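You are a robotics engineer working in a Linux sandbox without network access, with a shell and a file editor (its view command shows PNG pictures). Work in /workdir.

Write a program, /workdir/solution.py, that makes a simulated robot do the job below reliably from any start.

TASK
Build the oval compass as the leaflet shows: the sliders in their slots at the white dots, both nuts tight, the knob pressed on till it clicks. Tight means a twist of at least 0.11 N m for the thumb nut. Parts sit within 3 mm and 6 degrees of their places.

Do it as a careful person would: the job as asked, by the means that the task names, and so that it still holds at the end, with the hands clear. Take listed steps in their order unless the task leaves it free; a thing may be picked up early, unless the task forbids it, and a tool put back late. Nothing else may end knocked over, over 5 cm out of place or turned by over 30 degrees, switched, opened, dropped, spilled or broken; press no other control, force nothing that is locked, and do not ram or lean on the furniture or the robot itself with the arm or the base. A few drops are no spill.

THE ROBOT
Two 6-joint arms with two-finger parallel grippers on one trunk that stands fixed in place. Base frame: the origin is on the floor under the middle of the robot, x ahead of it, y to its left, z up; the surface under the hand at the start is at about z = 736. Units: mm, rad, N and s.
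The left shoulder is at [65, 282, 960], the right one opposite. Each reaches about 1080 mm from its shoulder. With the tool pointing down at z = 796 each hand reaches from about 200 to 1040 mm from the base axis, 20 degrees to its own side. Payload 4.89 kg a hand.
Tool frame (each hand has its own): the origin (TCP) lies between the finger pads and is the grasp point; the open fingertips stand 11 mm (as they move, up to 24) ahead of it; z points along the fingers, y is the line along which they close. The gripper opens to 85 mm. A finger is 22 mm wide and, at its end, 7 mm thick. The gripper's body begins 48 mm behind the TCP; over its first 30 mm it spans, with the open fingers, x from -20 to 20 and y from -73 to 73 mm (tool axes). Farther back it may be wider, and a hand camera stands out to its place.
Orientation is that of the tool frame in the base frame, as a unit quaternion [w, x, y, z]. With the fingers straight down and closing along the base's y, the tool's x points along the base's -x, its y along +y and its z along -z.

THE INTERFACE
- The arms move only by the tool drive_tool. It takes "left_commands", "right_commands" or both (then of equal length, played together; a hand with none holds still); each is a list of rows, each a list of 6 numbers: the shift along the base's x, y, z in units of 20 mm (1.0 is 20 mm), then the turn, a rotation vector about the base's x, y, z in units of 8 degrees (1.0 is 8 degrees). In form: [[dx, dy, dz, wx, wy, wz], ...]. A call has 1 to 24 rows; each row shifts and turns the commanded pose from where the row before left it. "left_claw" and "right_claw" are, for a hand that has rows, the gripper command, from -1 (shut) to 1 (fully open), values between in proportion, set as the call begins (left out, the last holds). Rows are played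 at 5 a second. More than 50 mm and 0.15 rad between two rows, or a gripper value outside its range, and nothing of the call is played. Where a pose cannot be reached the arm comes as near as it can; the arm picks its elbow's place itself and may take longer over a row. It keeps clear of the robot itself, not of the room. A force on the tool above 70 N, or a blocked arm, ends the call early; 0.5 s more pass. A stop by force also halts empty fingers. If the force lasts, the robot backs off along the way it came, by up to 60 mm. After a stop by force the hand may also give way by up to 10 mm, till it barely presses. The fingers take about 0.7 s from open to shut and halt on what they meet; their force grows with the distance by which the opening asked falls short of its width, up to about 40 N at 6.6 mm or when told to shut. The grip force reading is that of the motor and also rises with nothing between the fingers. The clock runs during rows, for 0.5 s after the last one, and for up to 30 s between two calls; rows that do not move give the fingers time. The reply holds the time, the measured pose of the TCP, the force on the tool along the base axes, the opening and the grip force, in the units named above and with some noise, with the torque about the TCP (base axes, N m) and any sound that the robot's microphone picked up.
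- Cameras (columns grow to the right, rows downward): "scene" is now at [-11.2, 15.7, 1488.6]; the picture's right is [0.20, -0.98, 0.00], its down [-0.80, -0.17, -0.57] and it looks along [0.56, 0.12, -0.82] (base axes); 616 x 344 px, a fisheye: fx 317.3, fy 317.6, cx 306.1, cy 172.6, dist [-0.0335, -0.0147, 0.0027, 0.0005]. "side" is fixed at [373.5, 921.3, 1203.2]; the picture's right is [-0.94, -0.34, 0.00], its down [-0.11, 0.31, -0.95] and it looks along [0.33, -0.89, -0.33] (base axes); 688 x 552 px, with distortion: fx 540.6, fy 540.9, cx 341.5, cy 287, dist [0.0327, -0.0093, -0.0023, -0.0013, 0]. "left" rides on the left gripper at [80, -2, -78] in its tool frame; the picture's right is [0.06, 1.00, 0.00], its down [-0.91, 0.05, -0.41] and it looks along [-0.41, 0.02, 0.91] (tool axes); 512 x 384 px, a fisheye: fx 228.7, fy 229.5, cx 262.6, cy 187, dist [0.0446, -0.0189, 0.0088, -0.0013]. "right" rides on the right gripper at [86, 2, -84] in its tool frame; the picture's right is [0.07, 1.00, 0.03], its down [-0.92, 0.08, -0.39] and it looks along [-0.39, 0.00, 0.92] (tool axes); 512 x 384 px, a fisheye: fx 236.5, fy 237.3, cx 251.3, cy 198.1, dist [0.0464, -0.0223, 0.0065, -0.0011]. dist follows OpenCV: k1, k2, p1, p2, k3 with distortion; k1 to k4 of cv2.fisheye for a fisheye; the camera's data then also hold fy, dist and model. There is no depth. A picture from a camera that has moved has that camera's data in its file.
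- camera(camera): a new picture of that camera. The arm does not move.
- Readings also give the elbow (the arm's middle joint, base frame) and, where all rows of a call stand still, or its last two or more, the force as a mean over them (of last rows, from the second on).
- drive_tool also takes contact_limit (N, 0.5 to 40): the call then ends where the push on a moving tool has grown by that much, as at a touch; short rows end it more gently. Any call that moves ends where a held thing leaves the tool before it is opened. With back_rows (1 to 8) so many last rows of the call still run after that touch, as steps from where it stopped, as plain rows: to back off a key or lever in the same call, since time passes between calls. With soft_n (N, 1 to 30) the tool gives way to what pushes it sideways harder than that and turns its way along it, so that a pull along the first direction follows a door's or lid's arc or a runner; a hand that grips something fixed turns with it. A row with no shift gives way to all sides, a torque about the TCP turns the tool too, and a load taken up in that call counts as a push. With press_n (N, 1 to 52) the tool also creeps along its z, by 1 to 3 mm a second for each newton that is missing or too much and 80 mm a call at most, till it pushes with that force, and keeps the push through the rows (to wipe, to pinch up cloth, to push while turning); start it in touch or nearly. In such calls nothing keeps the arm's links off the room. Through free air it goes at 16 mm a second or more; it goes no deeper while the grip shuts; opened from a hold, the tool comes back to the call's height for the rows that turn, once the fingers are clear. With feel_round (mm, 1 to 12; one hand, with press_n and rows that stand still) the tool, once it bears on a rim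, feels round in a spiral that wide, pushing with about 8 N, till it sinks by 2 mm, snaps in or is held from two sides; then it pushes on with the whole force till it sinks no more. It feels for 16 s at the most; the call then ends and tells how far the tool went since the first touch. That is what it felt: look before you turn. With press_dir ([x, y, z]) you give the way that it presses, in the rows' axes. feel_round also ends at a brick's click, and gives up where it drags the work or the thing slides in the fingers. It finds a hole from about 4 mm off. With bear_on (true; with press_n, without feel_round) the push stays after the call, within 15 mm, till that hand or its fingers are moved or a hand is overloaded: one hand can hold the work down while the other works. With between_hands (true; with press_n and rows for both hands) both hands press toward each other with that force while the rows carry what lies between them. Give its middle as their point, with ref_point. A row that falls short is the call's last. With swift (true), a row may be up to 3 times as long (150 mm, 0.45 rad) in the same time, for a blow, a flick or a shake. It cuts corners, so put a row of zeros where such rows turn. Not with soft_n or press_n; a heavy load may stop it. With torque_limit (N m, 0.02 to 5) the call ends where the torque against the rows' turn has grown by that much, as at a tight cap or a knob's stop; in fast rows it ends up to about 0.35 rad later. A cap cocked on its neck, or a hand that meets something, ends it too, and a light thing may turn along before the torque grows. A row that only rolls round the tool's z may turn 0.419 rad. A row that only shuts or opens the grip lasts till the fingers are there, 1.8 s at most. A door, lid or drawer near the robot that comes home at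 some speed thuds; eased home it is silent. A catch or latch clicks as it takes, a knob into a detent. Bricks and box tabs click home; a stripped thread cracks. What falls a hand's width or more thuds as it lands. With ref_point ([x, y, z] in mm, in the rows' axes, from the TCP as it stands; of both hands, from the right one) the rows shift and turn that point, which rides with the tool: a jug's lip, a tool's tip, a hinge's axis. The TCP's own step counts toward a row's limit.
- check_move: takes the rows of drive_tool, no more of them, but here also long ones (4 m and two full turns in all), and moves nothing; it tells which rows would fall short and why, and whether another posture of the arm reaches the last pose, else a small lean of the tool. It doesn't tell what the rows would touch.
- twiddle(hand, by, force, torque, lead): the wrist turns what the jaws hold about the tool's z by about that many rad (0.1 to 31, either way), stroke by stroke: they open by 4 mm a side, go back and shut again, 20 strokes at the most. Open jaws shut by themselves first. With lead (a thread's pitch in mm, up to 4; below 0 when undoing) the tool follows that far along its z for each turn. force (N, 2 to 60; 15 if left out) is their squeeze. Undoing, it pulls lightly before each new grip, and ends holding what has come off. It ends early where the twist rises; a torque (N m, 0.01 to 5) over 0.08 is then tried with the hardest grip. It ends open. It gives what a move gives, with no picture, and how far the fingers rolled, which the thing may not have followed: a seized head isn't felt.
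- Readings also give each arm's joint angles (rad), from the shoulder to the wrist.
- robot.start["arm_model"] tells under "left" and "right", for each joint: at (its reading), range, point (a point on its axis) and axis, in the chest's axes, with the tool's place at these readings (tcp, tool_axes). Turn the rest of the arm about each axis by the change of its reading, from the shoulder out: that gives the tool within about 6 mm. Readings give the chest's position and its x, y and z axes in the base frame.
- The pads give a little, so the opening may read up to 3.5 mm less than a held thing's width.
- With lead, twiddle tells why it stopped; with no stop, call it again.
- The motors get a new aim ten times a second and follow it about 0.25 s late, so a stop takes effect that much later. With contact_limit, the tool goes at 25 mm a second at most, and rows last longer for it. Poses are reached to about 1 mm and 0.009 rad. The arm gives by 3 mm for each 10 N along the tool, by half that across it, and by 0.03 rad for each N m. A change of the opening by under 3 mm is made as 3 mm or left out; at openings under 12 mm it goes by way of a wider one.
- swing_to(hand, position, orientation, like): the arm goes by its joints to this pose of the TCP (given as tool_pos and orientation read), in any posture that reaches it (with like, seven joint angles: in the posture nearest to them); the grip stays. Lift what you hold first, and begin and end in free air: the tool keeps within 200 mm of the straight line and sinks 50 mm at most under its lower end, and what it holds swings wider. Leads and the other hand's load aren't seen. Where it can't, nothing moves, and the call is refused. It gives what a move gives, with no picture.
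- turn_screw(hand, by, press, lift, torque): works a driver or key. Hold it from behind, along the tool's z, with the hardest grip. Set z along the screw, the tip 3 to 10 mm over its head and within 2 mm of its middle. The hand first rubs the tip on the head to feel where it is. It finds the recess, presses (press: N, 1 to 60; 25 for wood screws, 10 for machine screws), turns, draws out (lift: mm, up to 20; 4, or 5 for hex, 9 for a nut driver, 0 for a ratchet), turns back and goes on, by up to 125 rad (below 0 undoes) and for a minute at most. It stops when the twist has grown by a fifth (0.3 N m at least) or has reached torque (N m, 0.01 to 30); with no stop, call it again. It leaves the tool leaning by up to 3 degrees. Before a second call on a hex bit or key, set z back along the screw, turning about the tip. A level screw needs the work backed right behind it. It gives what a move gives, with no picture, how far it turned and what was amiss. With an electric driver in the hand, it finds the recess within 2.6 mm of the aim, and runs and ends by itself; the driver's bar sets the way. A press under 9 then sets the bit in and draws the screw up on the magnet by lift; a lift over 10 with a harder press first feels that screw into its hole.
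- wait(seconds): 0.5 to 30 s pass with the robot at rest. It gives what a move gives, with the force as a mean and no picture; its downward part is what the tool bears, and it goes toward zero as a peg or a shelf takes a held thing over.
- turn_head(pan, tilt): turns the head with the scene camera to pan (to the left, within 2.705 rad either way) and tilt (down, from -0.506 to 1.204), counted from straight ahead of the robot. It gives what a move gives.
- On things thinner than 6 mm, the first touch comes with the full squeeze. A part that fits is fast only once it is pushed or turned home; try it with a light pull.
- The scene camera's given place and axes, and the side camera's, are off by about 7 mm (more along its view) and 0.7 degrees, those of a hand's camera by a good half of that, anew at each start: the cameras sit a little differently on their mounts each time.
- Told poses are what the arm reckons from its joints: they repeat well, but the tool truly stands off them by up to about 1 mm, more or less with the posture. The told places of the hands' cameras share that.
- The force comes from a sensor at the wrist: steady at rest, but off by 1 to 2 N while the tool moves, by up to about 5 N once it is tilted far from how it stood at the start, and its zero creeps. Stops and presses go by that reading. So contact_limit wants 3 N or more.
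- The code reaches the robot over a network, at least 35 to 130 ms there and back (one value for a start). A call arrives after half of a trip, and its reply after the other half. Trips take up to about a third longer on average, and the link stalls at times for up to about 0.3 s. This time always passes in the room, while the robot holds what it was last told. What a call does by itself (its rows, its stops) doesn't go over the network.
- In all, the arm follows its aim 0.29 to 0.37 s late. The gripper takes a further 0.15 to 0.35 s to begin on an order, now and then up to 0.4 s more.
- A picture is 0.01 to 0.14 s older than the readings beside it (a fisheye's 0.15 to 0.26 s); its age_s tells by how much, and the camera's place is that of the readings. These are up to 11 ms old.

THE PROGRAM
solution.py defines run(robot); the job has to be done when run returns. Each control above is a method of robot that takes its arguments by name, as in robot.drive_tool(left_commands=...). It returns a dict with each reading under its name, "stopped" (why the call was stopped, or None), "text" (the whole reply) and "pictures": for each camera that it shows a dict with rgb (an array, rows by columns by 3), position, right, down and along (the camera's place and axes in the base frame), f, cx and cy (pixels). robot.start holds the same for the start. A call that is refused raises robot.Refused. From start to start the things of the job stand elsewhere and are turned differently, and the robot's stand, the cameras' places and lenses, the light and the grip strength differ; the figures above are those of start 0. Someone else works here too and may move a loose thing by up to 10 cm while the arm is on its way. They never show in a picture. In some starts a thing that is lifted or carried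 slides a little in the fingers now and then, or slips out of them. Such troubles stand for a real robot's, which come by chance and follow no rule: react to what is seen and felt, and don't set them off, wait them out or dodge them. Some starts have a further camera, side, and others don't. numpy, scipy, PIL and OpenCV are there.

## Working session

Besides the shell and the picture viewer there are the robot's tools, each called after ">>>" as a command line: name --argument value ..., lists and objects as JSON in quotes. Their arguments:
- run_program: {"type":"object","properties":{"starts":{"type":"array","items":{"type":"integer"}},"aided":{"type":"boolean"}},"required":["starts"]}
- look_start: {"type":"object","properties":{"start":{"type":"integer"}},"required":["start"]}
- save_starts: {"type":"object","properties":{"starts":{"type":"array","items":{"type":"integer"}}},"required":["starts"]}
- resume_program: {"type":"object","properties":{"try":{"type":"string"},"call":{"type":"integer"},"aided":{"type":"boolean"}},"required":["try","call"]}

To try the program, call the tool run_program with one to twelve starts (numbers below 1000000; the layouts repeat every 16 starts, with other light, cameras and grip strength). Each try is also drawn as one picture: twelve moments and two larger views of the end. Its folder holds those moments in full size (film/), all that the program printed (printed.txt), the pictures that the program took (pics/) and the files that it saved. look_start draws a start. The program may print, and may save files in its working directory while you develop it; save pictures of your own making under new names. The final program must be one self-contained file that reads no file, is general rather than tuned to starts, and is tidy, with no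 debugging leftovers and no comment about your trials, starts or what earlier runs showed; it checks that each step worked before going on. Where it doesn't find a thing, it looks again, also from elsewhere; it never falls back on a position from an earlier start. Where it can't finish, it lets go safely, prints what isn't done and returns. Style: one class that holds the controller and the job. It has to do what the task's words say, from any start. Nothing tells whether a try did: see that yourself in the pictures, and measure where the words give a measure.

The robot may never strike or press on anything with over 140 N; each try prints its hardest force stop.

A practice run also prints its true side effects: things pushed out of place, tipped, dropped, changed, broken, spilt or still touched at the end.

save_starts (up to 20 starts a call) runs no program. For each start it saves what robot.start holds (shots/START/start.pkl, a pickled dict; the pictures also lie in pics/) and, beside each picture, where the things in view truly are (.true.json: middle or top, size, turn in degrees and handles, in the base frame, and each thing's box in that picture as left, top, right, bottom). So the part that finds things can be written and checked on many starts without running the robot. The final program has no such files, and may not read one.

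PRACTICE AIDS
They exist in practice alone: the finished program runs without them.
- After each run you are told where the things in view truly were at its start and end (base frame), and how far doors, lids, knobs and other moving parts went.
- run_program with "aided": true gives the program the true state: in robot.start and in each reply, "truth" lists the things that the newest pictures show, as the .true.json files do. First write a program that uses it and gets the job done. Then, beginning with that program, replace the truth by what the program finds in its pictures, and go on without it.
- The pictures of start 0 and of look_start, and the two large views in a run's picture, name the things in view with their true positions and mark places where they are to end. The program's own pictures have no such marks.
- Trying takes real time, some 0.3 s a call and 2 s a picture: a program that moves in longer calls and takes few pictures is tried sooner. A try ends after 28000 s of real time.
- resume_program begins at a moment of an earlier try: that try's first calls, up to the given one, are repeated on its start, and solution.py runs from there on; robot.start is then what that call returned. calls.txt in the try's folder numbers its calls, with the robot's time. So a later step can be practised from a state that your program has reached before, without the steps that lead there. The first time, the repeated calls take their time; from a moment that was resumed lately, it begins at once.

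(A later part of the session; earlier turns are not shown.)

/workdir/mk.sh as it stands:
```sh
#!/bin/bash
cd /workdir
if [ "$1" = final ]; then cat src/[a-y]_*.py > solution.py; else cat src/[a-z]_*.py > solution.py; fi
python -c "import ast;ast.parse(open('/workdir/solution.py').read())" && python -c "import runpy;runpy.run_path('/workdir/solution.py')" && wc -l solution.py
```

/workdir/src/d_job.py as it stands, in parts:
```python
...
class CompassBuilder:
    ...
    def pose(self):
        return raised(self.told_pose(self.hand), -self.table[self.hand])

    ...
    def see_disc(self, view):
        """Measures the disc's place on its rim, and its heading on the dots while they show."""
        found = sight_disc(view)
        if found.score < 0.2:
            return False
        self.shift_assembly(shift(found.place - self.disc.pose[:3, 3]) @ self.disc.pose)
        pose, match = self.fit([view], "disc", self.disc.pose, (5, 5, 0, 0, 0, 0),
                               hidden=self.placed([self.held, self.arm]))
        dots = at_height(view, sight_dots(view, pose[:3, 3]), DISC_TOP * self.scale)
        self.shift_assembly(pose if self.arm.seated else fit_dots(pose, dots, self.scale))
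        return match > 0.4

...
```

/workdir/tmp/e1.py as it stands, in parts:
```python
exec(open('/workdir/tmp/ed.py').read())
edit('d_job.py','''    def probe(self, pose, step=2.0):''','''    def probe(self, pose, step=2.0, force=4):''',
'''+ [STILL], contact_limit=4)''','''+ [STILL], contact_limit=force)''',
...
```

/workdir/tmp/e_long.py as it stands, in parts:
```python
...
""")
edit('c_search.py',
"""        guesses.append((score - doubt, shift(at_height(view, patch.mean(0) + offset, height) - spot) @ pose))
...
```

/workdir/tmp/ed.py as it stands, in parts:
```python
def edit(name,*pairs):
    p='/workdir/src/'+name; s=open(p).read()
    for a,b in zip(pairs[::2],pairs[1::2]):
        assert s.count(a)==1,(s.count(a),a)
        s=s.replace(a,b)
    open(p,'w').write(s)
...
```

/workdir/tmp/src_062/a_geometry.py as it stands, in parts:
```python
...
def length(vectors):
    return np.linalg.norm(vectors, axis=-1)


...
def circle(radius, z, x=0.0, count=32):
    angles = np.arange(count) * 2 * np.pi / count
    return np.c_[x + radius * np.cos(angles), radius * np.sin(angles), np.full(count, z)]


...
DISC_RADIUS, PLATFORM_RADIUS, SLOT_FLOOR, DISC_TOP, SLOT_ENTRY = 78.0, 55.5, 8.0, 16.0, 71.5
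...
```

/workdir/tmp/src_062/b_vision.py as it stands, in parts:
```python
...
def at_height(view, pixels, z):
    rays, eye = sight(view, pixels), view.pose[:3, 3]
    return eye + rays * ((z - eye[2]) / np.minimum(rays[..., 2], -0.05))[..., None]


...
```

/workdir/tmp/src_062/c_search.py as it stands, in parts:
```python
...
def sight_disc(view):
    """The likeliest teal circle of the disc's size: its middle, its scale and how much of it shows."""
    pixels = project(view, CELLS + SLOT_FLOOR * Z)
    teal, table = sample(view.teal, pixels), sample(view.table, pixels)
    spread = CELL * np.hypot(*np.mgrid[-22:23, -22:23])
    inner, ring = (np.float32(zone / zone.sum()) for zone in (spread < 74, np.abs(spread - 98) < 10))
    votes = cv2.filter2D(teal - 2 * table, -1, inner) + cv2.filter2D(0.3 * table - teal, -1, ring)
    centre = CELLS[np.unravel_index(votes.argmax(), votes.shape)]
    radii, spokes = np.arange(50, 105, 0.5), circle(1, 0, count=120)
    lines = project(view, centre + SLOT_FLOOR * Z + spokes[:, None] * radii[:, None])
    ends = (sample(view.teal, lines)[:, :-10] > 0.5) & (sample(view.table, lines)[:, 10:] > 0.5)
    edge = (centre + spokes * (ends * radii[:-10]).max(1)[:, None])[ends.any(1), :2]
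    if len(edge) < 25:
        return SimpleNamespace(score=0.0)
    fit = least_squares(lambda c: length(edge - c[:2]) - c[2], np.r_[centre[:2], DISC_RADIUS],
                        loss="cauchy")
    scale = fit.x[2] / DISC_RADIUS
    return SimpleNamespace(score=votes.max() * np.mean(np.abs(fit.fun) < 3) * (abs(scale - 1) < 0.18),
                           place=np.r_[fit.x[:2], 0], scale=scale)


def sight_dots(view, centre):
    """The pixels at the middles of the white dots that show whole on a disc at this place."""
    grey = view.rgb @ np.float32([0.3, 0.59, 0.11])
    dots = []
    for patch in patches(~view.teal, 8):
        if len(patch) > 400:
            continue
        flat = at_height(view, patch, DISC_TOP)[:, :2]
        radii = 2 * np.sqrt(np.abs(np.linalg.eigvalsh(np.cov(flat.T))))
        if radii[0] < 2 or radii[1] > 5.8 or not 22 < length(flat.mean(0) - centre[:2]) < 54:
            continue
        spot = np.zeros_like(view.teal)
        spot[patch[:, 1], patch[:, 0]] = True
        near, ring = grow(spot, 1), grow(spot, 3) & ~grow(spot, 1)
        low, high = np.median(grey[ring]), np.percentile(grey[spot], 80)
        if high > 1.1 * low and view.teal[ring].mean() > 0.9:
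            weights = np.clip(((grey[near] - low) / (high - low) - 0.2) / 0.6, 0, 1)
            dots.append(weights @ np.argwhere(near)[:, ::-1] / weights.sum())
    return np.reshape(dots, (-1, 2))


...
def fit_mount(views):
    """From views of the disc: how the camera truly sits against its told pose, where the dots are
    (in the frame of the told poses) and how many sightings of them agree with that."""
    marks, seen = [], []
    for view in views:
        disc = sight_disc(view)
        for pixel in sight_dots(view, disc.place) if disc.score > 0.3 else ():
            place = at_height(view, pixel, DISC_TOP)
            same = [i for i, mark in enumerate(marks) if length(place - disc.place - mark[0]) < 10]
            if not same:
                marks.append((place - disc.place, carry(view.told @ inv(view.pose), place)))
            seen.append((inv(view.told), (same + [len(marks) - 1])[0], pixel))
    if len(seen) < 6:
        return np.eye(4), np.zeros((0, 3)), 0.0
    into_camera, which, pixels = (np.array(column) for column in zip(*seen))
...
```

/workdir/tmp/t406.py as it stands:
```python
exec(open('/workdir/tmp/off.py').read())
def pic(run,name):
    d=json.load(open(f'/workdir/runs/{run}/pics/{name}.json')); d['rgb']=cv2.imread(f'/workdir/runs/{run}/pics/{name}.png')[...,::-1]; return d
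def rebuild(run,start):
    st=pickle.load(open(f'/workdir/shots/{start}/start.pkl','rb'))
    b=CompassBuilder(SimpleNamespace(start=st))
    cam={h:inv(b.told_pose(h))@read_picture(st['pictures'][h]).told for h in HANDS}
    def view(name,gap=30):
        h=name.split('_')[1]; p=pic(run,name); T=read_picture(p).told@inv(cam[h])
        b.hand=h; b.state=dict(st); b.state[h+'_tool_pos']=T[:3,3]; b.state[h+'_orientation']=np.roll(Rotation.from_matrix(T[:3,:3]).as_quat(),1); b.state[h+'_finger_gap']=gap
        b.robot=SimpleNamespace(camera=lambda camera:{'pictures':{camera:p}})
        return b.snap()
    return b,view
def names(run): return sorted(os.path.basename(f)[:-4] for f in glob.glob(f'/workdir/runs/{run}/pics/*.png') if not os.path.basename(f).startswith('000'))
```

View /workdir/tmp/x.png

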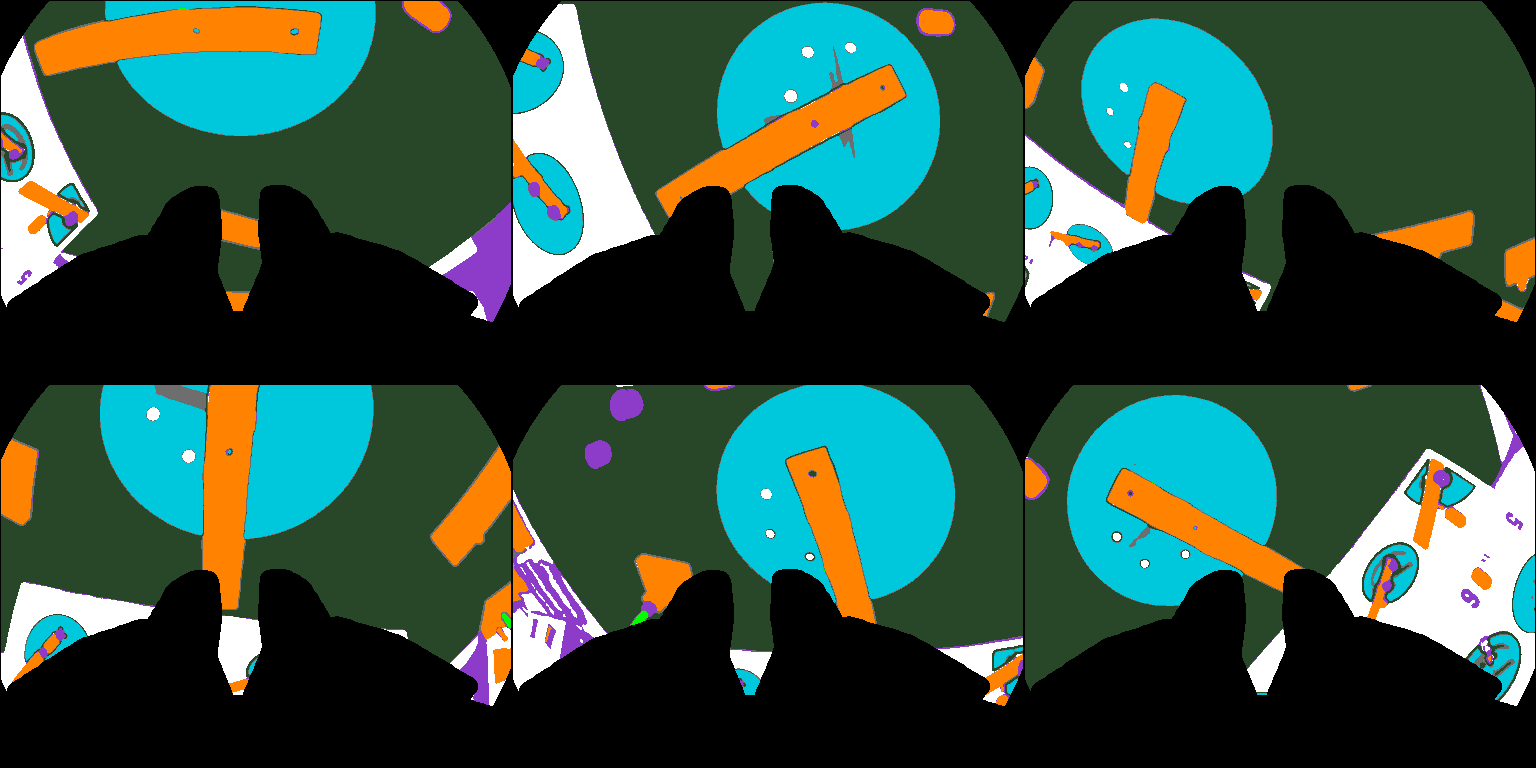

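```bash
cd /workdir && python - <<'EOF'
exec(open('tmp/ed.py').read())
edit('c_search.py',
'radii, spokes = np.arange(50, 105, 0.5), circle(1, 0, count=120)','radii, spokes = np.arange(50, 115, 0.5), circle(1, 0, count=120)',
'* (abs(scale - 1) < 0.18),','* (0.75 < scale < 1.35),',
'''def sight_dots(view, centre):
    """The pixels at the middles of the white dots that show whole on a disc at this place."""''',
'''def sight_dots(view, disc):
    """The pixels at the middles of the white dots that show whole on the disc sighted in the view."""''',
'''        flat = at_height(view, patch, DISC_TOP)[:, :2]
''','''        flat = (at_height(view, patch, DISC_TOP) - disc.place)[:, :2] / disc.scale
''',
'not 22 < length(flat.mean(0) - centre[:2]) < 54:','not 22 < length(flat.mean(0)) < 54:',
'sight_dots(view, disc.place) if','sight_dots(view, disc) if')
edit('d_job.py','sight_dots(view, pose[:3, 3])','sight_dots(view, found)')
EOF
python - <<'EOF'
exec(open('/workdir/tmp/t406.py').read())
b,view=rebuild('063_start406',406); ns=names('063_start406')
vs=[view(n,5 if i<8 else 30) for i,n in enumerate(ns[:17])]
for v in vs:
    d=sight_disc(v); print(round(d.score,2),getattr(d,'place',None),getattr(d,'scale',None), len(sight_dots(v,d)) if d.score else '')
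print(fit_mount(vs[8:]))
EOF
```

```text
0.32 [819.59813119  50.59550066   0.        ] 1.1645394284795434 0
0.97 [812.62541668  54.09910011   0.        ] 1.133645272962113 3
0.77 [812.93084896  62.35393511   0.        ] 1.1649102089211512 2
0.71 [819.78215833  60.48400853   0.        ] 1.1737265262455516 0
0.0 None None 
0.9 [815.34866305  42.95934257   0.        ] 1.149577868593934 3
0.81 [814.76093356  31.4539912    0.        ] 1.1634197716687944 2
0.73 [827.71471268  34.59486986   0.        ] 1.206164281507568 0
0.71 [816.54495075  52.36650842   0.        ] 1.1886217502713976 0
0.72 [811.24096276  50.28378747   0.        ] 1.1780616437944351 3
0.68 [829.24042872  42.69849929   0.        ] 1.223472178159352 3
0.67 [811.01447906  44.38269177   0.        ] 1.190992707631287 2
0.69 [816.64849415  45.99102308   0.        ] 1.198742835950839 3
0.86 [807.30824567  42.26653533   0.        ] 1.1541746227285166 3
0.61 [804.35041071  50.25457141   0.        ] 1.196144510856478 3
0.6 [814.72327133  43.79670023   0.        ] 1.207594618523022 2
0.72 [800.13112806  57.8871925    0.        ] 1.1786725144457566 3
(array([[ 0.9999976 , -0.00139675,  0.00168809,  4.62698051],
       [ 0.00140295,  0.99999225, -0.00367973, -3.01675431],
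       [-0.00168293,  0.00368209,  0.9999918 ,  7.71821565],
       [ 0.        ,  0.        ,  0.        ,  1.        ]]), array([[787.94523737,  10.74996283, 763.14047665],
       [817.27753064,   4.96658653, 763.02299074],
       [839.50721349,  28.92408919, 763.06381293]]), np.float64(1.0))
```

```bash
cd /workdir && ./mk.sh final && awk 'length>104' solution.py
```

```text
1919 solution.py
```

>>> run_program --starts '[406,414,415,416,417,418,419,420,421,422,423,424]'

```text
start 406: the program ran to its end; ended at 983 s after 453 calls; force stops 0; side effects: none; picture: runs/065_start406/film.png
truly, at the start (base frame, mm): slotted disc middle [811.0, 50.0, 755.0], turned -11.0 degrees; stud slider middle [571.0, -112.0, 761.0], turned 165.0 degrees; stud slider middle [629.0, -62.0, 761.0], turned -48.0 degrees; drawing arm middle [856.0, 54.0, 772.0], turned 7.0 degrees; collared pencil middle [866.0, -135.0, 803.0], turned -109.0 degrees; thumb nut middle [688.0, -79.0, 754.0], turned 180.0 degrees; thumb nut middle [711.0, -137.0, 754.0], turned 169.0 degrees; guide knob middle [700.0, 4.0, 756.0], turned -11.0 degrees; arm rest middle [777.0, 290.0, 755.0], turned -109.0 degrees; stem cap middle [598.0, 446.0, 773.0], turned -97.0 degrees; stem cap middle [642.0, 441.0, 773.0], turned -97.0 degrees; set case middle [680.0, -486.0, 751.0], turned -89.0 degrees; stem cap middle [603.0, 482.0, 773.0], turned -97.0 degrees; pencil holder middle [866.0, -135.0, 765.0], turned -109.0 degrees; stem cap middle [646.0, 476.0, 773.0], turned -97.0 degrees; peg block middle [624.0, 479.0, 758.0], turned -97.0 degrees
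truly, at the end (base frame, mm): slotted disc middle [655.0, 47.0, 755.0], turned -3.0 degrees; stud slider middle [688.0, 45.0, 770.0], turned 175.0 degrees; stud slider middle [653.0, 4.0, 770.0], turned 88.0 degrees; drawing arm middle [702.0, 64.0, 773.0], turned 51.0 degrees; collared pencil middle [752.0, 124.0, 787.0], turned -82.0 degrees; thumb nut middle [653.0, 4.0, 778.0], turned 69.0 degrees; thumb nut middle [688.0, 45.0, 778.0], turned 73.0 degrees; guide knob middle [714.0, 78.0, 783.0], turned -11.0 degrees; stem cap middle [607.0, 518.0, 773.0], turned -97.0 degrees; stem cap middle [603.0, 482.0, 773.0], turned -97.0 degrees; stem cap middle [598.0, 446.0, 773.0], turned -97.0 degrees; stem cap middle [651.0, 512.0, 773.0], turned -97.0 degrees; stem cap middle [646.0, 476.0, 773.0], turned -97.0 degrees; peg block middle [624.0, 479.0, 758.0], turned -97.0 degrees; stem cap middle [642.0, 441.0, 773.0], turned -97.0 degrees; set case middle [682.0, -573.0, 751.0], turned -89.0 degrees
disc: the views of the disc's dots do not agree
The compass is built.

start 414: the program ran to its end; ended at 799 s after 354 calls; force stops 0; side effects: none; picture: runs/065_start414/film.png
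truly, at the start (base frame, mm): slotted disc middle [583.0, 26.0, 754.0], turned -14.0 degrees; stud slider middle [664.0, -72.0, 760.0], turned 120.0 degrees; stud slider middle [718.0, -104.0, 760.0], turned 63.0 degrees; drawing arm middle [877.0, -10.0, 754.0], turned -1.0 degrees; collared pencil middle [915.0, -150.0, 798.0], turned -62.0 degrees; thumb nut middle [789.0, -124.0, 753.0], turned 100.0 degrees; thumb nut middle [633.0, -126.0, 753.0], turned 60.0 degrees; guide knob middle [735.0, 25.0, 758.0], turned -68.0 degrees; set case middle [654.0, -465.0, 751.0], turned -100.0 degrees; set case middle [649.0, -576.0, 751.0], turned -85.0 degrees; arm rest middle [803.0, 228.0, 755.0], turned -108.0 degrees; stem cap middle [713.0, 425.0, 773.0], turned -125.0 degrees; stem cap middle [676.0, 450.0, 773.0], turned -125.0 degrees; case lid middle [870.0, -508.0, 753.0], turned -81.0 degrees
truly, at the end (base frame, mm): slotted disc middle [580.0, 21.0, 754.0], turned 1.0 degrees; stud slider middle [581.0, -18.0, 768.0], turned -88.0 degrees; stud slider middle [611.0, 22.0, 768.0], turned -2.0 degrees; drawing arm middle [623.0, 40.0, 770.0], turned 55.0 degrees; collared pencil middle [665.0, 99.0, 784.0], turned -36.0 degrees; thumb nut middle [611.0, 22.0, 775.0], turned -95.0 degrees; thumb nut middle [581.0, -18.0, 775.0], turned -147.0 degrees; guide knob middle [633.0, 55.0, 780.0], turned -50.0 degrees; set case middle [649.0, -576.0, 751.0], turned -85.0 degrees; set case middle [654.0, -465.0, 751.0], turned -100.0 degrees; stem cap middle [676.0, 450.0, 773.0], turned -125.0 degrees; stem cap middle [697.0, 480.0, 773.0], turned -125.0 degrees; stem cap middle [718.0, 509.0, 773.0], turned -125.0 degrees; stem cap middle [713.0, 425.0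, 773.0], turned -125.0 degrees; peg block middle [715.0, 467.0, 758.0], turned -125.0 degrees; stem cap middle [733.0, 455.0, 773.0], turned -125.0 degrees
The compass is built.

start 415: the program ran to its end; ended at 884 s after 415 calls; force stops 0; side effects: none; picture: runs/065_start415/film.png
truly, at the start (base frame, mm): slotted disc middle [785.0, -10.0, 746.0], turned -29.0 degrees; stud slider middle [643.0, -165.0, 751.0], turned 97.0 degrees; stud slider middle [670.0, -97.0, 751.0], turned 126.0 degrees; drawing arm middle [679.0, 205.0, 758.0], turned 116.0 degrees; collared pencil middle [910.0, -200.0, 788.0], turned -79.0 degrees; thumb nut middle [653.0, -43.0, 745.0], turned -26.0 degrees; thumb nut middle [626.0, 51.0, 745.0], turned -140.0 degrees; guide knob middle [738.0, -197.0, 746.0], turned -44.0 degrees; arm rest middle [704.0, 222.0, 747.0], turned -123.0 degrees; stem cap middle [611.0, 394.0, 765.0], turned -87.0 degrees; pencil holder middle [910.0, -200.0, 755.0], turned -79.0 degrees; set case middle [652.0, -520.0, 743.0], turned -91.0 degrees; stem cap middle [655.0, 397.0, 765.0], turned -87.0 degrees; stem cap middle [609.0, 430.0, 765.0], turned -87.0 degrees; case lid middle [844.0, -501.0, 745.0], turned -84.0 degrees; stem cap middle [653.0, 432.0, 765.0], turned -87.0 degrees
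truly, at the end (base frame, mm): slotted disc middle [730.0, 27.0, 746.0], turned -60.0 degrees; stud slider middle [744.0, 3.0, 759.0], turned 118.0 degrees; stud slider middle [697.0, 8.0, 759.0], turned -151.0 degrees; drawing arm middle [765.0, 0.0, 761.0], turned -7.0 degrees; collared pencil middle [833.0, -9.0, 774.0], turned -54.0 degrees; thumb nut middle [697.0, 8.0, 766.0], turned -95.0 degrees; thumb nut middle [744.0, 3.0, 766.0], turned 170.0 degrees; guide knob middle [782.0, -2.0, 770.0], turned -179.0 degrees; stem cap middle [607.0, 466.0, 765.0], turned -87.0 degrees; stem cap middle [609.0, 430.0, 765.0], turned -87.0 degrees; stem cap middle [651.0, 468.0, 765.0], turned -87.0 degrees; stem cap middle [611.0, 394.0, 765.0], turned -87.0 degrees; stem cap middle [653.0, 432.0, 765.0], turned -87.0 degrees; set case middle [652.0, -520.0, 743.0], turned -91.0 degrees; peg block middle [631.0, 431.0, 750.0], turned -87.0 degrees; stem cap middle [655.0, 397.0, 765.0], turned -87.0 degrees
The compass is built.

start 416: the program ran to its end; ended at 936 s after 438 calls; force stops 0; side effects: none; picture: runs/065_start416/film.png
truly, at the start (base frame, mm): slotted disc middle [915.0, 199.0, 744.0], turned -2.0 degrees; stud slider middle [778.0, 159.0, 751.0], turned -134.0 degrees; stud slider middle [506.0, 56.0, 751.0], turned 107.0 degrees; drawing arm middle [604.0, 100.0, 745.0], turned -100.0 degrees; collared pencil middle [904.0, 25.0, 792.0], turned -118.0 degrees; thumb nut middle [817.0, -25.0, 743.0], turned 115.0 degrees; thumb nut middle [631.0, -87.0, 743.0], turned -121.0 degrees; guide knob middle [686.0, 127.0, 745.0], turned -164.0 degrees; set case middle [726.0, -381.0, 740.0], turned -89.0 degrees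; stem cap middle [719.0, 476.0, 762.0], turned -87.0 degrees; stem cap middle [717.0, 512.0, 762.0], turned -87.0 degrees; stem cap middle [763.0, 478.0, 762.0], turned -87.0 degrees; arm rest middle [786.0, 323.0, 744.0], turned -80.0 degrees; stem cap middle [715.0, 548.0, 762.0], turned -87.0 degrees; stem cap middle [761.0, 514.0, 762.0], turned -87.0 degrees; peg block middle [739.0, 513.0, 747.0], turned -87.0 degrees
truly, at the end (base frame, mm): slotted disc middle [705.0, 26.0, 744.0], turned 38.0 degrees; stud slider middle [731.0, -7.0, 759.0], turned 128.0 degrees; stud slider middle [730.0, 46.0, 759.0], turned 37.0 degrees; drawing arm middle [730.0, 71.0, 762.0], turned 91.0 degrees; collared pencil middle [729.0, 148.0, 776.0], turned -134.0 degrees; thumb nut middle [731.0, -7.0, 768.0], turned -128.0 degrees; thumb nut middle [730.0, 46.0, 767.0], turned 1.0 degrees; guide knob middle [730.0, 90.0, 772.0], turned 152.0 degrees; stem cap middle [715.0, 548.0, 762.0], turned -87.0 degrees; stem cap middle [717.0, 512.0, 762.0], turned -87.0 degrees; stem cap middle [719.0, 476.0, 762.0], turned -87.0 degrees; set case middle [717.0, -488.0, 740.0], turned -89.0 degrees; peg block middle [739.0, 513.0, 747.0], turned -87.0 degrees; stem cap middle [759.0, 550.0, 762.0], turned -87.0 degrees; stem cap middle [761.0, 514.0, 762.0], turned -87.0 degrees; stem cap middle [763.0, 478.0, 762.0], turned -87.0 degrees
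disc: the disc left the fingers
disc: the disc left the fingers
The compass is built.

start 417: the program ran to its end; ended at 386 s after 187 calls; force stops 0; side effects: none; picture: runs/065_start417/film.png
truly, at the start (base frame, mm): slotted disc middle [811.0, 299.0, 745.0], turned 167.0 degrees; stud slider middle [670.0, 244.0, 751.0], turned 150.0 degrees; stud slider middle [674.0, -80.0, 751.0], turned 0.0 degrees; drawing arm middle [611.0, 103.0, 745.0], turned -84.0 degrees; collared pencil middle [931.0, 15.0, 791.0], turned -58.0 degrees; thumb nut middle [730.0, 70.0, 744.0], turned -17.0 degrees; thumb nut middle [898.0, 117.0, 744.0], turned 171.0 degrees; guide knob middle [787.0, 79.0, 746.0], turned -45.0 degrees; stem cap middle [622.0, 541.0, 763.0], turned -84.0 degrees; arm rest middle [683.0, 425.0, 745.0], turned -53.0 degrees; stem cap middle [618.0, 576.0, 763.0], turned -84.0 degrees; stem cap middle [666.0, 545.0, 763.0], turned -84.0 degrees; stem cap middle [662.0, 581.0, 763.0], turned -84.0 degrees; stem cap middle [615.0, 612.0, 763.0], turned -84.0 degrees; peg block middle [640.0, 579.0, 748.0], turned -84.0 degrees; stem cap middle [658.0, 617.0, 763.0], turned -84.0 degrees
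truly, at the end (base frame, mm): slotted disc middle [836.0, 121.0, 721.0], turned 167.0 degrees; stud slider middle [582.0, 247.0, 751.0], turned -173.0 degrees; stud slider middle [674.0, -80.0, 751.0], turned 0.0 degrees; drawing arm middle [542.0, -7.0, 745.0], turned -37.0 degrees; collared pencil middle [931.0, 15.0, 791.0], turned -58.0 degrees; thumb nut middle [756.0, 0.0, 744.0], turned -31.0 degrees; thumb nut middle [888.0, 50.0, 744.0], turned -147.0 degrees; guide knob middle [773.0, 65.0, 745.0], turned -134.0 degrees; stem cap middle [666.0, 545.0, 763.0], turned -84.0 degrees; peg block middle [640.0, 579.0, 748.0], turned -84.0 degrees; arm rest middle [683.0, 425.0, 745.0], turned -53.0 degrees; lead tube middle [764.0, 591.0, 776.0], turned -42.0 degrees; set case middle [725.0, -433.0, 741.0], turned -90.0 degrees; lead tube middle [798.0, 561.0, 776.0], turned -42.0 degrees; set case middle [702.0, -337.0, 741.0], turned -87.0 degrees; lead tube middle [793.0, 623.0, 776.0], turned -42.0 degrees
disc: the arm left the fingers
disc: the slider left the fingers
disc: the disc left the fingers
disc: the compass does not look as it should
disc: the disc is not to be seen
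disc: the compass does not look as it should
disc: the compass does not look as it should
disc: the compass does not look as it should
disc: the compass does not look as it should
disc: the disc is not to be seen
disc: the compass does not look as it should
disc: the compass does not look as it should
Not done: disc, first slider, second slider, arm, first nut, second nut, knob, pencil

start 418: the program ran to its end; ended at 922 s after 424 calls; force stops 0; side effects: none; picture: runs/065_start418/film.png
truly, at the start (base frame, mm): slotted disc middle [912.0, 114.0, 755.0], turned -94.0 degrees; stud slider middle [769.0, -45.0, 761.0], turned 61.0 degrees; stud slider middle [711.0, -157.0, 761.0], turned 137.0 degrees; drawing arm middle [662.0, 82.0, 755.0], turned -150.0 degrees; collared pencil middle [1048.0, -105.0, 802.0], turned -90.0 degrees; thumb nut middle [807.0, -86.0, 754.0], turned 167.0 degrees; thumb nut middle [902.0, -179.0, 754.0], turned -63.0 degrees; guide knob middle [788.0, 30.0, 756.0], turned 55.0 degrees; set case middle [726.0, -456.0, 751.0], turned -100.0 degrees; stem cap middle [790.0, 419.0, 773.0], turned -56.0 degrees; stem cap middle [770.0, 449.0, 773.0], turned -56.0 degrees; stem cap middle [750.0, 479.0, 773.0], turned -56.0 degrees; arm rest middle [849.0, 299.0, 756.0], turned -83.0 degrees; stem cap middle [827.0, 443.0, 773.0], turned -56.0 degrees; peg block middle [788.0, 461.0, 758.0], turned -56.0 degrees; stem cap middle [807.0, 473.0, 773.0], turned -56.0 degrees
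truly, at the end (base frame, mm): slotted disc middle [650.0, 48.0, 755.0], turned -85.0 degrees; stud slider middle [608.0, 44.0, 770.0], turned 5.0 degrees; stud slider middle [653.0, 17.0, 770.0], turned -87.0 degrees; drawing arm middle [673.0, 4.0, 772.0], turned -32.0 degrees; collared pencil middle [738.0, -36.0, 787.0], turned -93.0 degrees; thumb nut middle [608.0, 44.0, 778.0], turned 158.0 degrees; thumb nut middle [653.0, 17.0, 778.0], turned -95.0 degrees; guide knob middle [688.0, -6.0, 782.0], turned 138.0 degrees; stem cap middle [750.0, 479.0, 773.0], turned -56.0 degrees; set case middle [726.0, -456.0, 751.0], turned -100.0 degrees; set case middle [740.0, -563.0, 751.0], turned -93.0 degrees; stem cap middle [770.0, 449.0, 773.0], turned -56.0 degrees; stem cap middle [787.0, 503.0, 773.0], turned -56.0 degrees; stem cap middle [790.0, 419.0, 773.0], turned -56.0 degrees; peg block middle [788.0, 461.0, 758.0], turned -56.0 degrees; stem cap middle [807.0, 473.0, 773.0], turned -56.0 degrees
The compass is built.

start 419: the program ran to its end; ended at 859 s after 391 calls; force stops 0; side effects: none; picture: runs/065_start419/film.png
truly, at the start (base frame, mm): slotted disc middle [802.0, 49.0, 755.0], turned -11.0 degrees; stud slider middle [557.0, -118.0, 761.0], turned 166.0 degrees; stud slider middle [733.0, -264.0, 761.0], turned 156.0 degrees; drawing arm middle [802.0, 256.0, 755.0], turned -27.0 degrees; collared pencil middle [916.0, -240.0, 798.0], turned -104.0 degrees; thumb nut middle [834.0, -201.0, 754.0], turned 91.0 degrees; thumb nut middle [710.0, -307.0, 754.0], turned -65.0 degrees; guide knob middle [576.0, -285.0, 756.0], turned -22.0 degrees; stem cap middle [723.0, 363.0, 774.0], turned -74.0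 degrees; stem cap middle [714.0, 397.0, 774.0], turned -74.0 degrees; stem cap middle [766.0, 375.0, 774.0], turned -74.0 degrees; stem cap middle [704.0, 432.0, 774.0], turned -74.0 degrees; peg block middle [735.0, 403.0, 759.0], turned -74.0 degrees; stem cap middle [756.0, 409.0, 774.0], turned -74.0 degrees; arm rest middle [841.0, 175.0, 757.0], turned -107.0 degrees; set case middle [677.0, -559.0, 752.0], turned -105.0 degrees
truly, at the end (base frame, mm): slotted disc middle [705.0, -7.0, 755.0], turned 2.0 degrees; stud slider middle [707.0, -45.0, 769.0], turned -88.0 degrees; stud slider middle [734.0, -6.0, 769.0], turned -179.0 degrees; drawing arm middle [747.0, 13.0, 771.0], turned 55.0 degrees; collared pencil middle [787.0, 71.0, 784.0], turned -96.0 degrees; thumb nut middle [707.0, -45.0, 776.0], turned -22.0 degrees; thumb nut middle [734.0, -6.0, 776.0], turned -157.0 degrees; guide knob middle [757.0, 27.0, 780.0], turned -150.0 degrees; set case middle [677.0, -559.0, 752.0], turned -105.0 degrees; stem cap middle [704.0, 432.0, 774.0], turned -74.0 degrees; set case middle [678.0, -662.0, 752.0], turned -92.0 degrees; stem cap middle [714.0, 397.0, 774.0], turned -74.0 degrees; stem cap middle [746.0, 444.0, 774.0], turned -74.0 degrees; stem cap middle [723.0, 363.0, 774.0], turned -74.0 degrees; peg block middle [735.0, 403.0, 759.0], turned -74.0 degrees; stem cap middle [756.0, 409.0, 774.0], turned -74.0 degrees
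The compass is built.

start 420: the program ran to its end; ended at 978 s after 444 calls; force stops 0; side effects: none; picture: runs/065_start420/film.png
truly, at the start (base frame, mm): slotted disc middle [929.0, 183.0, 746.0], turned -69.0 degrees; stud slider middle [893.0, 20.0, 752.0], turned 40.0 degrees; stud slider middle [849.0, -106.0, 752.0], turned 139.0 degrees; drawing arm middle [738.0, 336.0, 753.0], turned -74.0 degrees; collared pencil middle [1024.0, -67.0, 787.0], turned -5.0 degrees; thumb nut middle [797.0, 109.0, 745.0], turned -39.0 degrees; thumb nut middle [827.0, 16.0, 745.0], turned -56.0 degrees; guide knob middle [886.0, -51.0, 747.0], turned 83.0 degrees; arm rest middle [793.0, 417.0, 747.0], turned -62.0 degrees; stem cap middle [799.0, 613.0, 765.0], turned -31.0 degrees; stem cap middle [768.0, 631.0, 765.0], turned -31.0 degrees; stem cap middle [830.0, 595.0, 765.0], turned -31.0 degrees; set case middle [807.0, -383.0, 743.0], turned -90.0 degrees; lead tube middle [915.0, 568.0, 777.0], turned -149.0 degrees; lead tube middle [936.0, 532.0, 777.0], turned -149.0 degrees; peg block middle [810.0, 632.0, 750.0], turned -31.0 degrees
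truly, at the end (base frame, mm): slotted disc middle [685.0, 98.0, 746.0], turned -71.0 degrees; stud slider middle [650.0, 86.0, 759.0], turned 17.0 degrees; stud slider middle [694.0, 72.0, 759.0], turned -74.0 degrees; drawing arm middle [714.0, 65.0, 761.0], turned -18.0 degrees; collared pencil middle [779.0, 45.0, 774.0], turned 5.0 degrees; thumb nut middle [650.0, 86.0, 766.0], turned -148.0 degrees; thumb nut middle [694.0, 72.0, 766.0], turned -149.0 degrees; guide knob middle [730.0, 60.0, 770.0], turned 94.0 degrees; set case middle [808.0, -470.0, 743.0], turned -90.0 degrees; arm rest middle [793.0, 417.0, 747.0], turned -62.0 degrees
first slider: the jaws did not close on the slider
The compass is built.

start 421: the program ran to its end; ended at 849 s after 385 calls; force stops 0; side effects: none; picture: runs/065_start421/film.png
truly, at the start (base frame, mm): slotted disc middle [708.0, 170.0, 747.0], turned 75.0 degrees; stud slider middle [675.0, -106.0, 754.0], turned 128.0 degrees; stud slider middle [536.0, -68.0, 754.0], turned -170.0 degrees; drawing arm middle [892.0, 179.0, 748.0], turned -90.0 degrees; collared pencil middle [844.0, -90.0, 791.0], turned -107.0 degrees; thumb nut middle [852.0, 47.0, 746.0], turned 0.0 degrees; thumb nut middle [708.0, -32.0, 746.0], turned -162.0 degrees; guide knob middle [865.0, -1.0, 748.0], turned 77.0 degrees; stem cap middle [626.0, 458.0, 767.0], turned -40.0 degrees; stem cap middle [654.0, 492.0, 767.0], turned -40.0 degrees; stem cap middle [598.0, 481.0, 767.0], turned -40.0 degrees; arm rest middle [744.0, 351.0, 748.0], turned -101.0 degrees; stem cap middle [627.0, 515.0, 767.0], turned -40.0 degrees; stem cap middle [571.0, 505.0, 767.0], turned -40.0 degrees; peg block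 middle [612.0, 498.0, 752.0], turned -40.0 degrees; stem cap middle [599.0, 538.0, 767.0], turned -40.0 degrees
truly, at the end (base frame, mm): slotted disc middle [656.0, 126.0, 747.0], turned 72.0 degrees; stud slider middle [694.0, 114.0, 761.0], turned 161.0 degrees; stud slider middle [665.0, 155.0, 761.0], turned -110.0 degrees; drawing arm middle [652.0, 173.0, 764.0], turned 126.0 degrees; collared pencil middle [611.0, 230.0, 777.0], turned -82.0 degrees; thumb nut middle [694.0, 114.0, 769.0], turned -26.0 degrees; thumb nut middle [665.0, 155.0, 769.0], turned 137.0 degrees; guide knob middle [642.0, 187.0, 773.0], turned 21.0 degrees; stem cap middle [571.0, 505.0, 767.0], turned -40.0 degrees; stem cap middle [599.0, 538.0, 767.0], turned -40.0 degrees; stem cap middle [598.0, 481.0, 767.0], turned -40.0 degrees; stem cap middle [627.0, 515.0, 767.0], turned -40.0 degrees; stem cap middle [626.0, 458.0, 767.0], turned -40.0 degrees; peg block middle [612.0, 498.0, 752.0], turned -40.0 degrees; stem cap middle [654.0, 492.0, 767.0], turned -40.0 degrees; set case middle [698.0, -433.0, 745.0], turned -70.0 degrees
The compass is built.

start 422: the program ran to its end; ended at 890 s after 409 calls; force stops 0; side effects: none; picture: runs/065_start422/film.png
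truly, at the start (base frame, mm): slotted disc middle [811.0, 50.0, 755.0], turned -11.0 degrees; stud slider middle [571.0, -111.0, 761.0], turned 165.0 degrees; stud slider middle [629.0, -62.0, 761.0], turned -48.0 degrees; drawing arm middle [856.0, 54.0, 772.0], turned 7.0 degrees; collared pencil middle [866.0, -135.0, 803.0], turned -109.0 degrees; thumb nut middle [688.0, -79.0, 754.0], turned 180.0 degrees; thumb nut middle [711.0, -137.0, 754.0], turned 169.0 degrees; guide knob middle [700.0, 4.0, 756.0], turned -11.0 degrees; set case middle [680.0, -486.0, 751.0], turned -89.0 degrees; arm rest middle [777.0, 290.0, 755.0], turned -109.0 degrees; stem cap middle [598.0, 446.0, 773.0], turned -97.0 degrees; stem cap middle [642.0, 441.0, 773.0], turned -97.0 degrees; set case middle [682.0, -573.0, 751.0], turned -89.0 degrees; stem cap middle [602.0, 482.0, 773.0], turned -97.0 degrees; stem cap middle [646.0, 476.0, 773.0], turned -97.0 degrees; pencil holder middle [866.0, -135.0, 765.0], turned -109.0 degrees
truly, at the end (base frame, mm): slotted disc middle [657.0, 52.0, 755.0], turned -13.0 degrees; stud slider middle [689.0, 44.0, 770.0], turned 168.0 degrees; stud slider middle [648.0, 10.0, 770.0], turned 79.0 degrees; drawing arm middle [707.0, 60.0, 773.0], turned 40.0 degrees; collared pencil middle [767.0, 111.0, 787.0], turned -96.0 degrees; thumb nut middle [648.0, 10.0, 778.0], turned 77.0 degrees; thumb nut middle [689.0, 44.0, 778.0], turned 66.0 degrees; guide knob middle [722.0, 73.0, 783.0], turned 33.0 degrees; stem cap middle [602.0, 482.0, 773.0], turned -97.0 degrees; stem cap middle [598.0, 446.0, 773.0], turned -97.0 degrees; peg block middle [624.0, 479.0, 758.0], turned -97.0 degrees; stem cap middle [642.0, 441.0, 773.0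], turned -97.0 degrees; set case middle [682.0, -573.0, 751.0], turned -89.0 degrees; set case middle [680.0, -486.0, 751.0], turned -89.0 degrees; display stand middle [743.0, 721.0, 799.0], turned -79.0 degrees
The compass is built.

start 423: the program ran to its end; ended at 946 s after 420 calls; force stops 0; side effects: none; picture: runs/065_start423/film.png
truly, at the start (base frame, mm): slotted disc middle [881.0, -47.0, 748.0], turned 151.0 degrees; stud slider middle [840.0, -321.0, 755.0], turned -75.0 degrees; stud slider middle [661.0, -180.0, 755.0], turned -137.0 degrees; drawing arm middle [771.0, 12.0, 758.0], turned 152.0 degrees; collared pencil middle [949.0, -315.0, 794.0], turned -83.0 degrees; thumb nut middle [836.0, -230.0, 747.0], turned -112.0 degrees; thumb nut middle [1005.0, -148.0, 747.0], turned 57.0 degrees; guide knob middle [888.0, -315.0, 749.0], turned -86.0 degrees
truly, at the end (base frame, mm): slotted disc middle [732.0, -25.0, 748.0], turned 152.0 degrees; stud slider middle [704.0, -11.0, 763.0], turned -28.0 degrees; stud slider middle [751.0, 12.0, 763.0], turned -119.0 degrees; drawing arm middle [683.0, -21.0, 765.0], turned -154.0 degrees; collared pencil middle [616.0, -54.0, 779.0], turned -35.0 degrees; thumb nut middle [704.0, -11.0, 771.0], turned 45.0 degrees; thumb nut middle [751.0, 12.0, 771.0], turned -151.0 degrees; guide knob middle [667.0, -29.0, 775.0], turned -36.0 degrees; set case middle [754.0, -603.0, 745.0], turned -89.0 degrees; set case middle [725.0, -702.0, 745.0], turned -81.0 degrees
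The compass is built.

start 424: the program ran to its end; ended at 624 s after 320 calls; force stops 0; side effects: none; picture: runs/065_start424/film.png
truly, at the start (base frame, mm): slotted disc middle [846.0, 107.0, 743.0], turned -137.0 degrees; stud slider middle [869.0, -54.0, 750.0], turned 35.0 degrees; stud slider middle [699.0, -215.0, 750.0], turned 33.0 degrees; drawing arm middle [750.0, 104.0, 747.0], turned -77.0 degrees; collared pencil middle [928.0, -157.0, 790.0], turned -78.0 degrees; thumb nut middle [772.0, -56.0, 742.0], turned 144.0 degrees; thumb nut middle [802.0, -182.0, 742.0], turned -51.0 degrees; guide knob middle [588.0, 65.0, 744.0], turned 87.0 degrees; set case middle [650.0, -448.0, 740.0], turned -84.0 degrees; arm rest middle [813.0, 322.0, 743.0], turned -76.0 degrees; case lid middle [873.0, -487.0, 742.0], turned -94.0 degrees; stem cap middle [724.0, 450.0, 762.0], turned -131.0 degrees; pencil holder middle [928.0, -157.0, 754.0], turned -78.0 degrees; set case middle [662.0, -549.0, 740.0], turned -95.0 degrees; stem cap middle [691.0, 479.0, 762.0], turned -131.0 degrees; stem cap middle [748.0, 477.0, 762.0], turned -131.0 degrees
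truly, at the end (base frame, mm): slotted disc middle [663.0, -21.0, 725.0], turned -137.0 degrees; stud slider middle [869.0, -54.0, 750.0], turned 35.0 degrees; stud slider middle [699.0, -215.0, 750.0], turned 33.0 degrees; drawing arm middle [581.0, 225.0, 744.0], turned 30.0 degrees; collared pencil middle [928.0, -157.0, 790.0], turned -78.0 degrees; thumb nut middle [772.0, -56.0, 742.0], turned 144.0 degrees; thumb nut middle [802.0, -182.0, 742.0], turned -51.0 degrees; guide knob middle [588.0, 65.0, 744.0], turned 87.0 degrees; set case middle [662.0, -549.0, 740.0], turned -95.0 degrees; set case middle [650.0, -448.0, 740.0], turned -84.0 degrees; stem cap middle [691.0, 479.0, 762.0], turned -131.0 degrees; stem cap middle [714.0, 506.0, 762.0], turned -131.0 degrees; stem cap middle [738.0, 533.0, 762.0], turned -131.0 degrees; stem cap middle [724.0, 450.0, 762.0], turned -131.0 degrees; peg block middle [731.0, 492.0, 747.0], turned -131.0 degrees; stem cap middle [748.0, 477.0, 762.0], turned -131.0 degrees
disc: the jaws did not close on the arm
disc: the views of the disc's dots do not agree
disc: the disc left the fingers
disc: the views of the disc's dots do not agree
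disc: the disc is not to be seen
disc: the views of the disc's dots do not agree
disc: the views of the disc's dots do not agree
disc: the views of the disc's dots do not agree
disc: the views of the disc's dots do not agree
disc: the disc is not to be seen
disc: the views of the disc's dots do not agree
disc: the views of the disc's dots do not agree
Not done: disc, first slider, second slider, arm, first nut, second nut, knob, pencil
```

View /workdir/runs/065_start417/film.png

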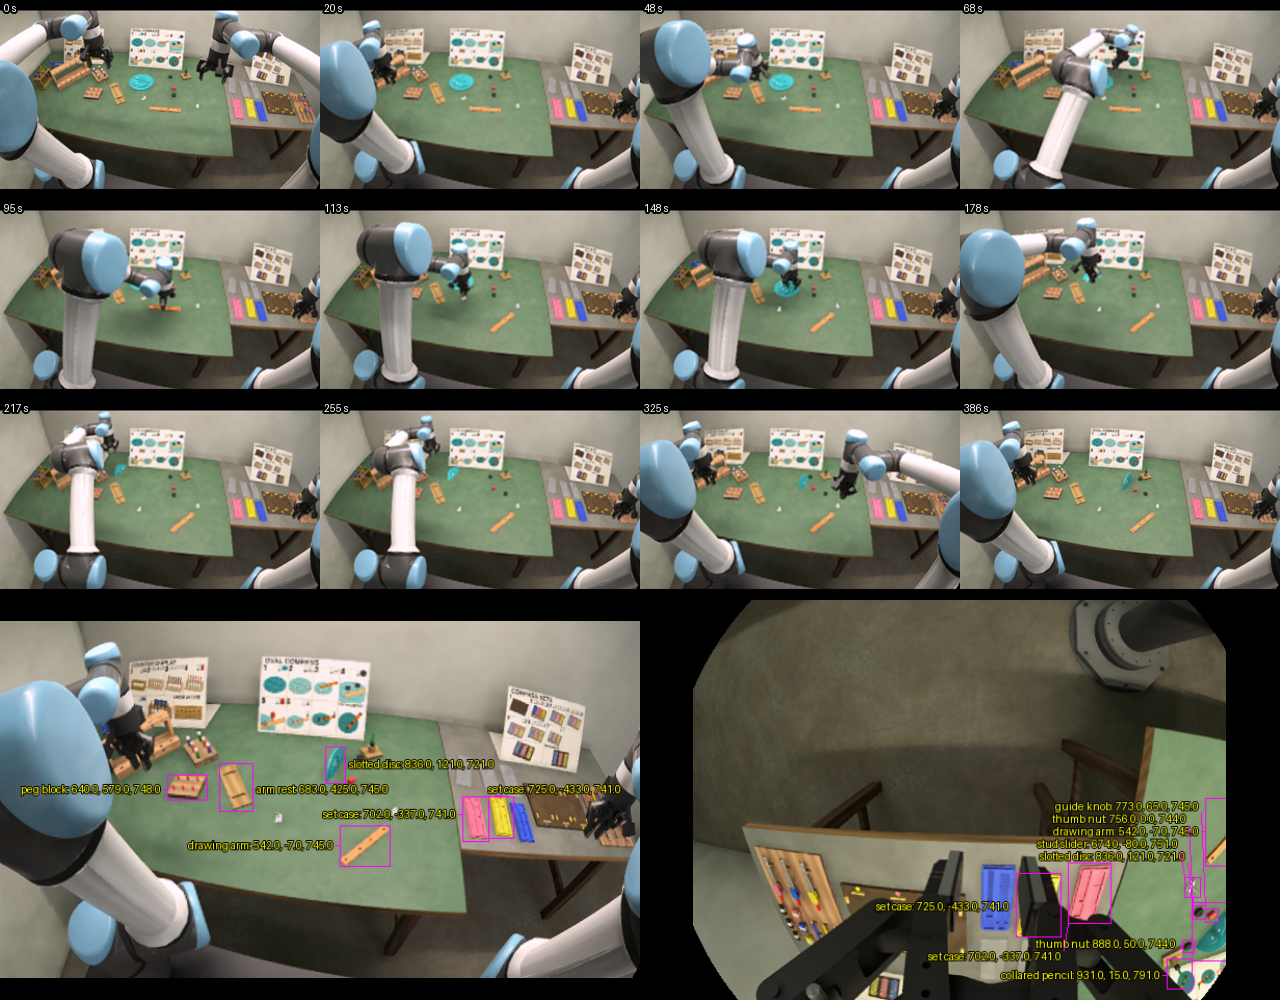

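```bash
cd /workdir && ls runs/065_start417/pics/*.png | xargs -n1 basename | tr '\n' ' '; echo; awk '{printf "%s:%s:%s ",$1,$2,substr($4,1,1)}' runs/065_start417/calls.txt | cut -c1-1500; echo; ls runs/065_start424/pics/*.png | xargs -n1 basename | head -70| tr '\n' ' '; grep -l "disc left the" runs/*/printed.txt
```

```text
000_left.png 000_right.png 000_scene.png 000_side.png 004_right.png 006_right.png 009_right.png 011_right.png 016_left.png 018_left.png 021_left.png 023_left.png 026_left.png 028_left.png 031_left.png 033_left.png 036_left.png 038_left.png 041_left.png 043_left.png 046_left.png 049_left.png 051_left.png 064_left.png 066_left.png 078_left.png 092_left.png 095_left.png 097_left.png 099_left.png 103_left.png 105_left.png 107_left.png 110_left.png 113_right.png 116_right.png 118_right.png 120_right.png 125_left.png 127_left.png 130_left.png 132_left.png 135_left.png 138_left.png 149_left.png 152_left.png 154_left.png 156_left.png 161_left.png 163_left.png 165_left.png 167_left.png 172_left.png 174_left.png 176_left.png 178_left.png 182_left.png 184_left.png 186_left.png 188_left.png 192_right.png 194_right.png 196_right.png 198_right.png 203_left.png 205_left.png 207_left.png 209_left.png 214_left.png 216_left.png 218_left.png 220_left.png 
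1:3.7:d 2:7.0:d 3:7.0:c 4:10.2:d 5:10.3:c 6:13.4:d 7:13.4:c 8:16.6:d 9:16.6:c 10:20.3:d 11:25.6:d 12:25.7:c 13:29.0:d 14:29.1:c 15:32.2:d 16:32.3:c 17:35.4:d 18:35.4:c 19:41.6:d 20:41.7:c 21:44.8:d 22:44.9:c 23:48.4:d 24:48.5:c 25:52.0:d 26:52.1:c 27:55.2:d 28:55.2:c 29:58.4:d 30:58.5:c 31:61.6:d 32:61.6:c 33:64.8:d 34:64.8:c 35:68.2:d 36:68.2:c 37:80.1:d 38:80.2:c 39:83.1:d 40:83.2:c 41:88.7:d 42:91.6:d 43:93.3:d 44:94.8:d 45:98.2:d 46:99.8:d 47:101.5:d 48:106.3:d 49:106.3:c 50:109.0:d 51:109.1:c 52:112.5:d 53:115.4:d 54:116.9:d 55:118.4:d 56:121.4:d 57:122.8:d 58:124.5:d 59:129.3:d 60:129.3:c 61:132.6:d 62:134.3:d 63:136.0:d 64:137.7:d 65:140.2:d 66:142.2:d 67:143.7:d 68:148.1:d 69:149.8:d 70:151.4:d 71:154.4:d 72:154.4:c 73:157.0:d 74:157.0:c 75:159.2:d 76:159.2:c 77:161.9:d 78:162.0:c 79:164.9:d 80:168.4:d 81:168.5:c 82:171.8:d 83:171.8:c 84:174.9:d 85:175.0:c 86:178.3:d 87:178.4:c 88:182.1:d 89:187.2:d 90:187.2:c 91:190.7:d 92:190.8:c 93:193.9:d 94:194.0:c 95:197.1:d 96:197.2:c 97:199.5:d 98:205.2:d 99:210.1:d 100:210.2:c 101:212.5:d 102:212.6:c 103:216.6:d 104:216.6:c 105:218.8:d 106:218.8:c 107:223.1:d 108:227.0:d 109:227.1:c 110:229.7:d 111:229.7:c 112:233.3:d 113:235.8:d 114:237.4:d 115:238.9:d 116:241.8:d 117:244.2:d 118:245.7:d 119:247.4:d 120:253.1:d 121:253.1:c 122:255.5:d 123:255.5:c 124:258.2:d 125:258.3:c 126:261.4:d 127:261.5:c 128:265.8:d 129:271.7:d 130:272.6:d 131:272.7:c 132:275.2:d 133:275.2:c 134:277.6:d 135:277.7:c 136:280.8:d 137:280.9:c 138:285.2:d 1

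000_left.png 000_right.png 000_scene.png 000_side.png 004_right.png 006_right.png 009_right.png 011_right.png 016_left.png 018_left.png 021_left.png 023_left.png 026_left.png 028_left.png 031_left.png 033_left.png 036_left.png 038_left.png 041_left.png 043_left.png 046_left.png 049_left.png 051_left.png 061_left.png 063_left.png 077_left.png 095_left.png 098_left.png 100_left.png 102_left.png 105_left.png 107_left.png 109_left.png 112_left.png 114_left.png 116_left.png 122_right.png 125_right.png 127_right.png 129_right.png 131_right.png 134_right.png 136_right.png 138_right.png 140_right.png 147_left.png 150_left.png 161_left.png 172_left.png 174_left.png 176_left.png 178_left.png 180_left.png 183_left.png 185_left.png 187_left.png 189_left.png 194_left.png 196_left.png 198_left.png 200_left.png 204_right.png 206_right.png 208_right.png 210_right.png 213_right.png 216_right.png 218_right.png 220_right.png 222_right.png runs/021_start2/printed.txt
runs/021_start4/printed.txt
runs/023_start8/printed.txt
runs/051_start349/printed.txt
runs/053_start352/printed.txt
runs/053_start362/printed.txt
runs/062_start402/printed.txt
runs/065_start416/printed.txt
runs/065_start417/printed.txt
runs/065_start424/printed.txtxargs: basename: terminated by signal 13
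```

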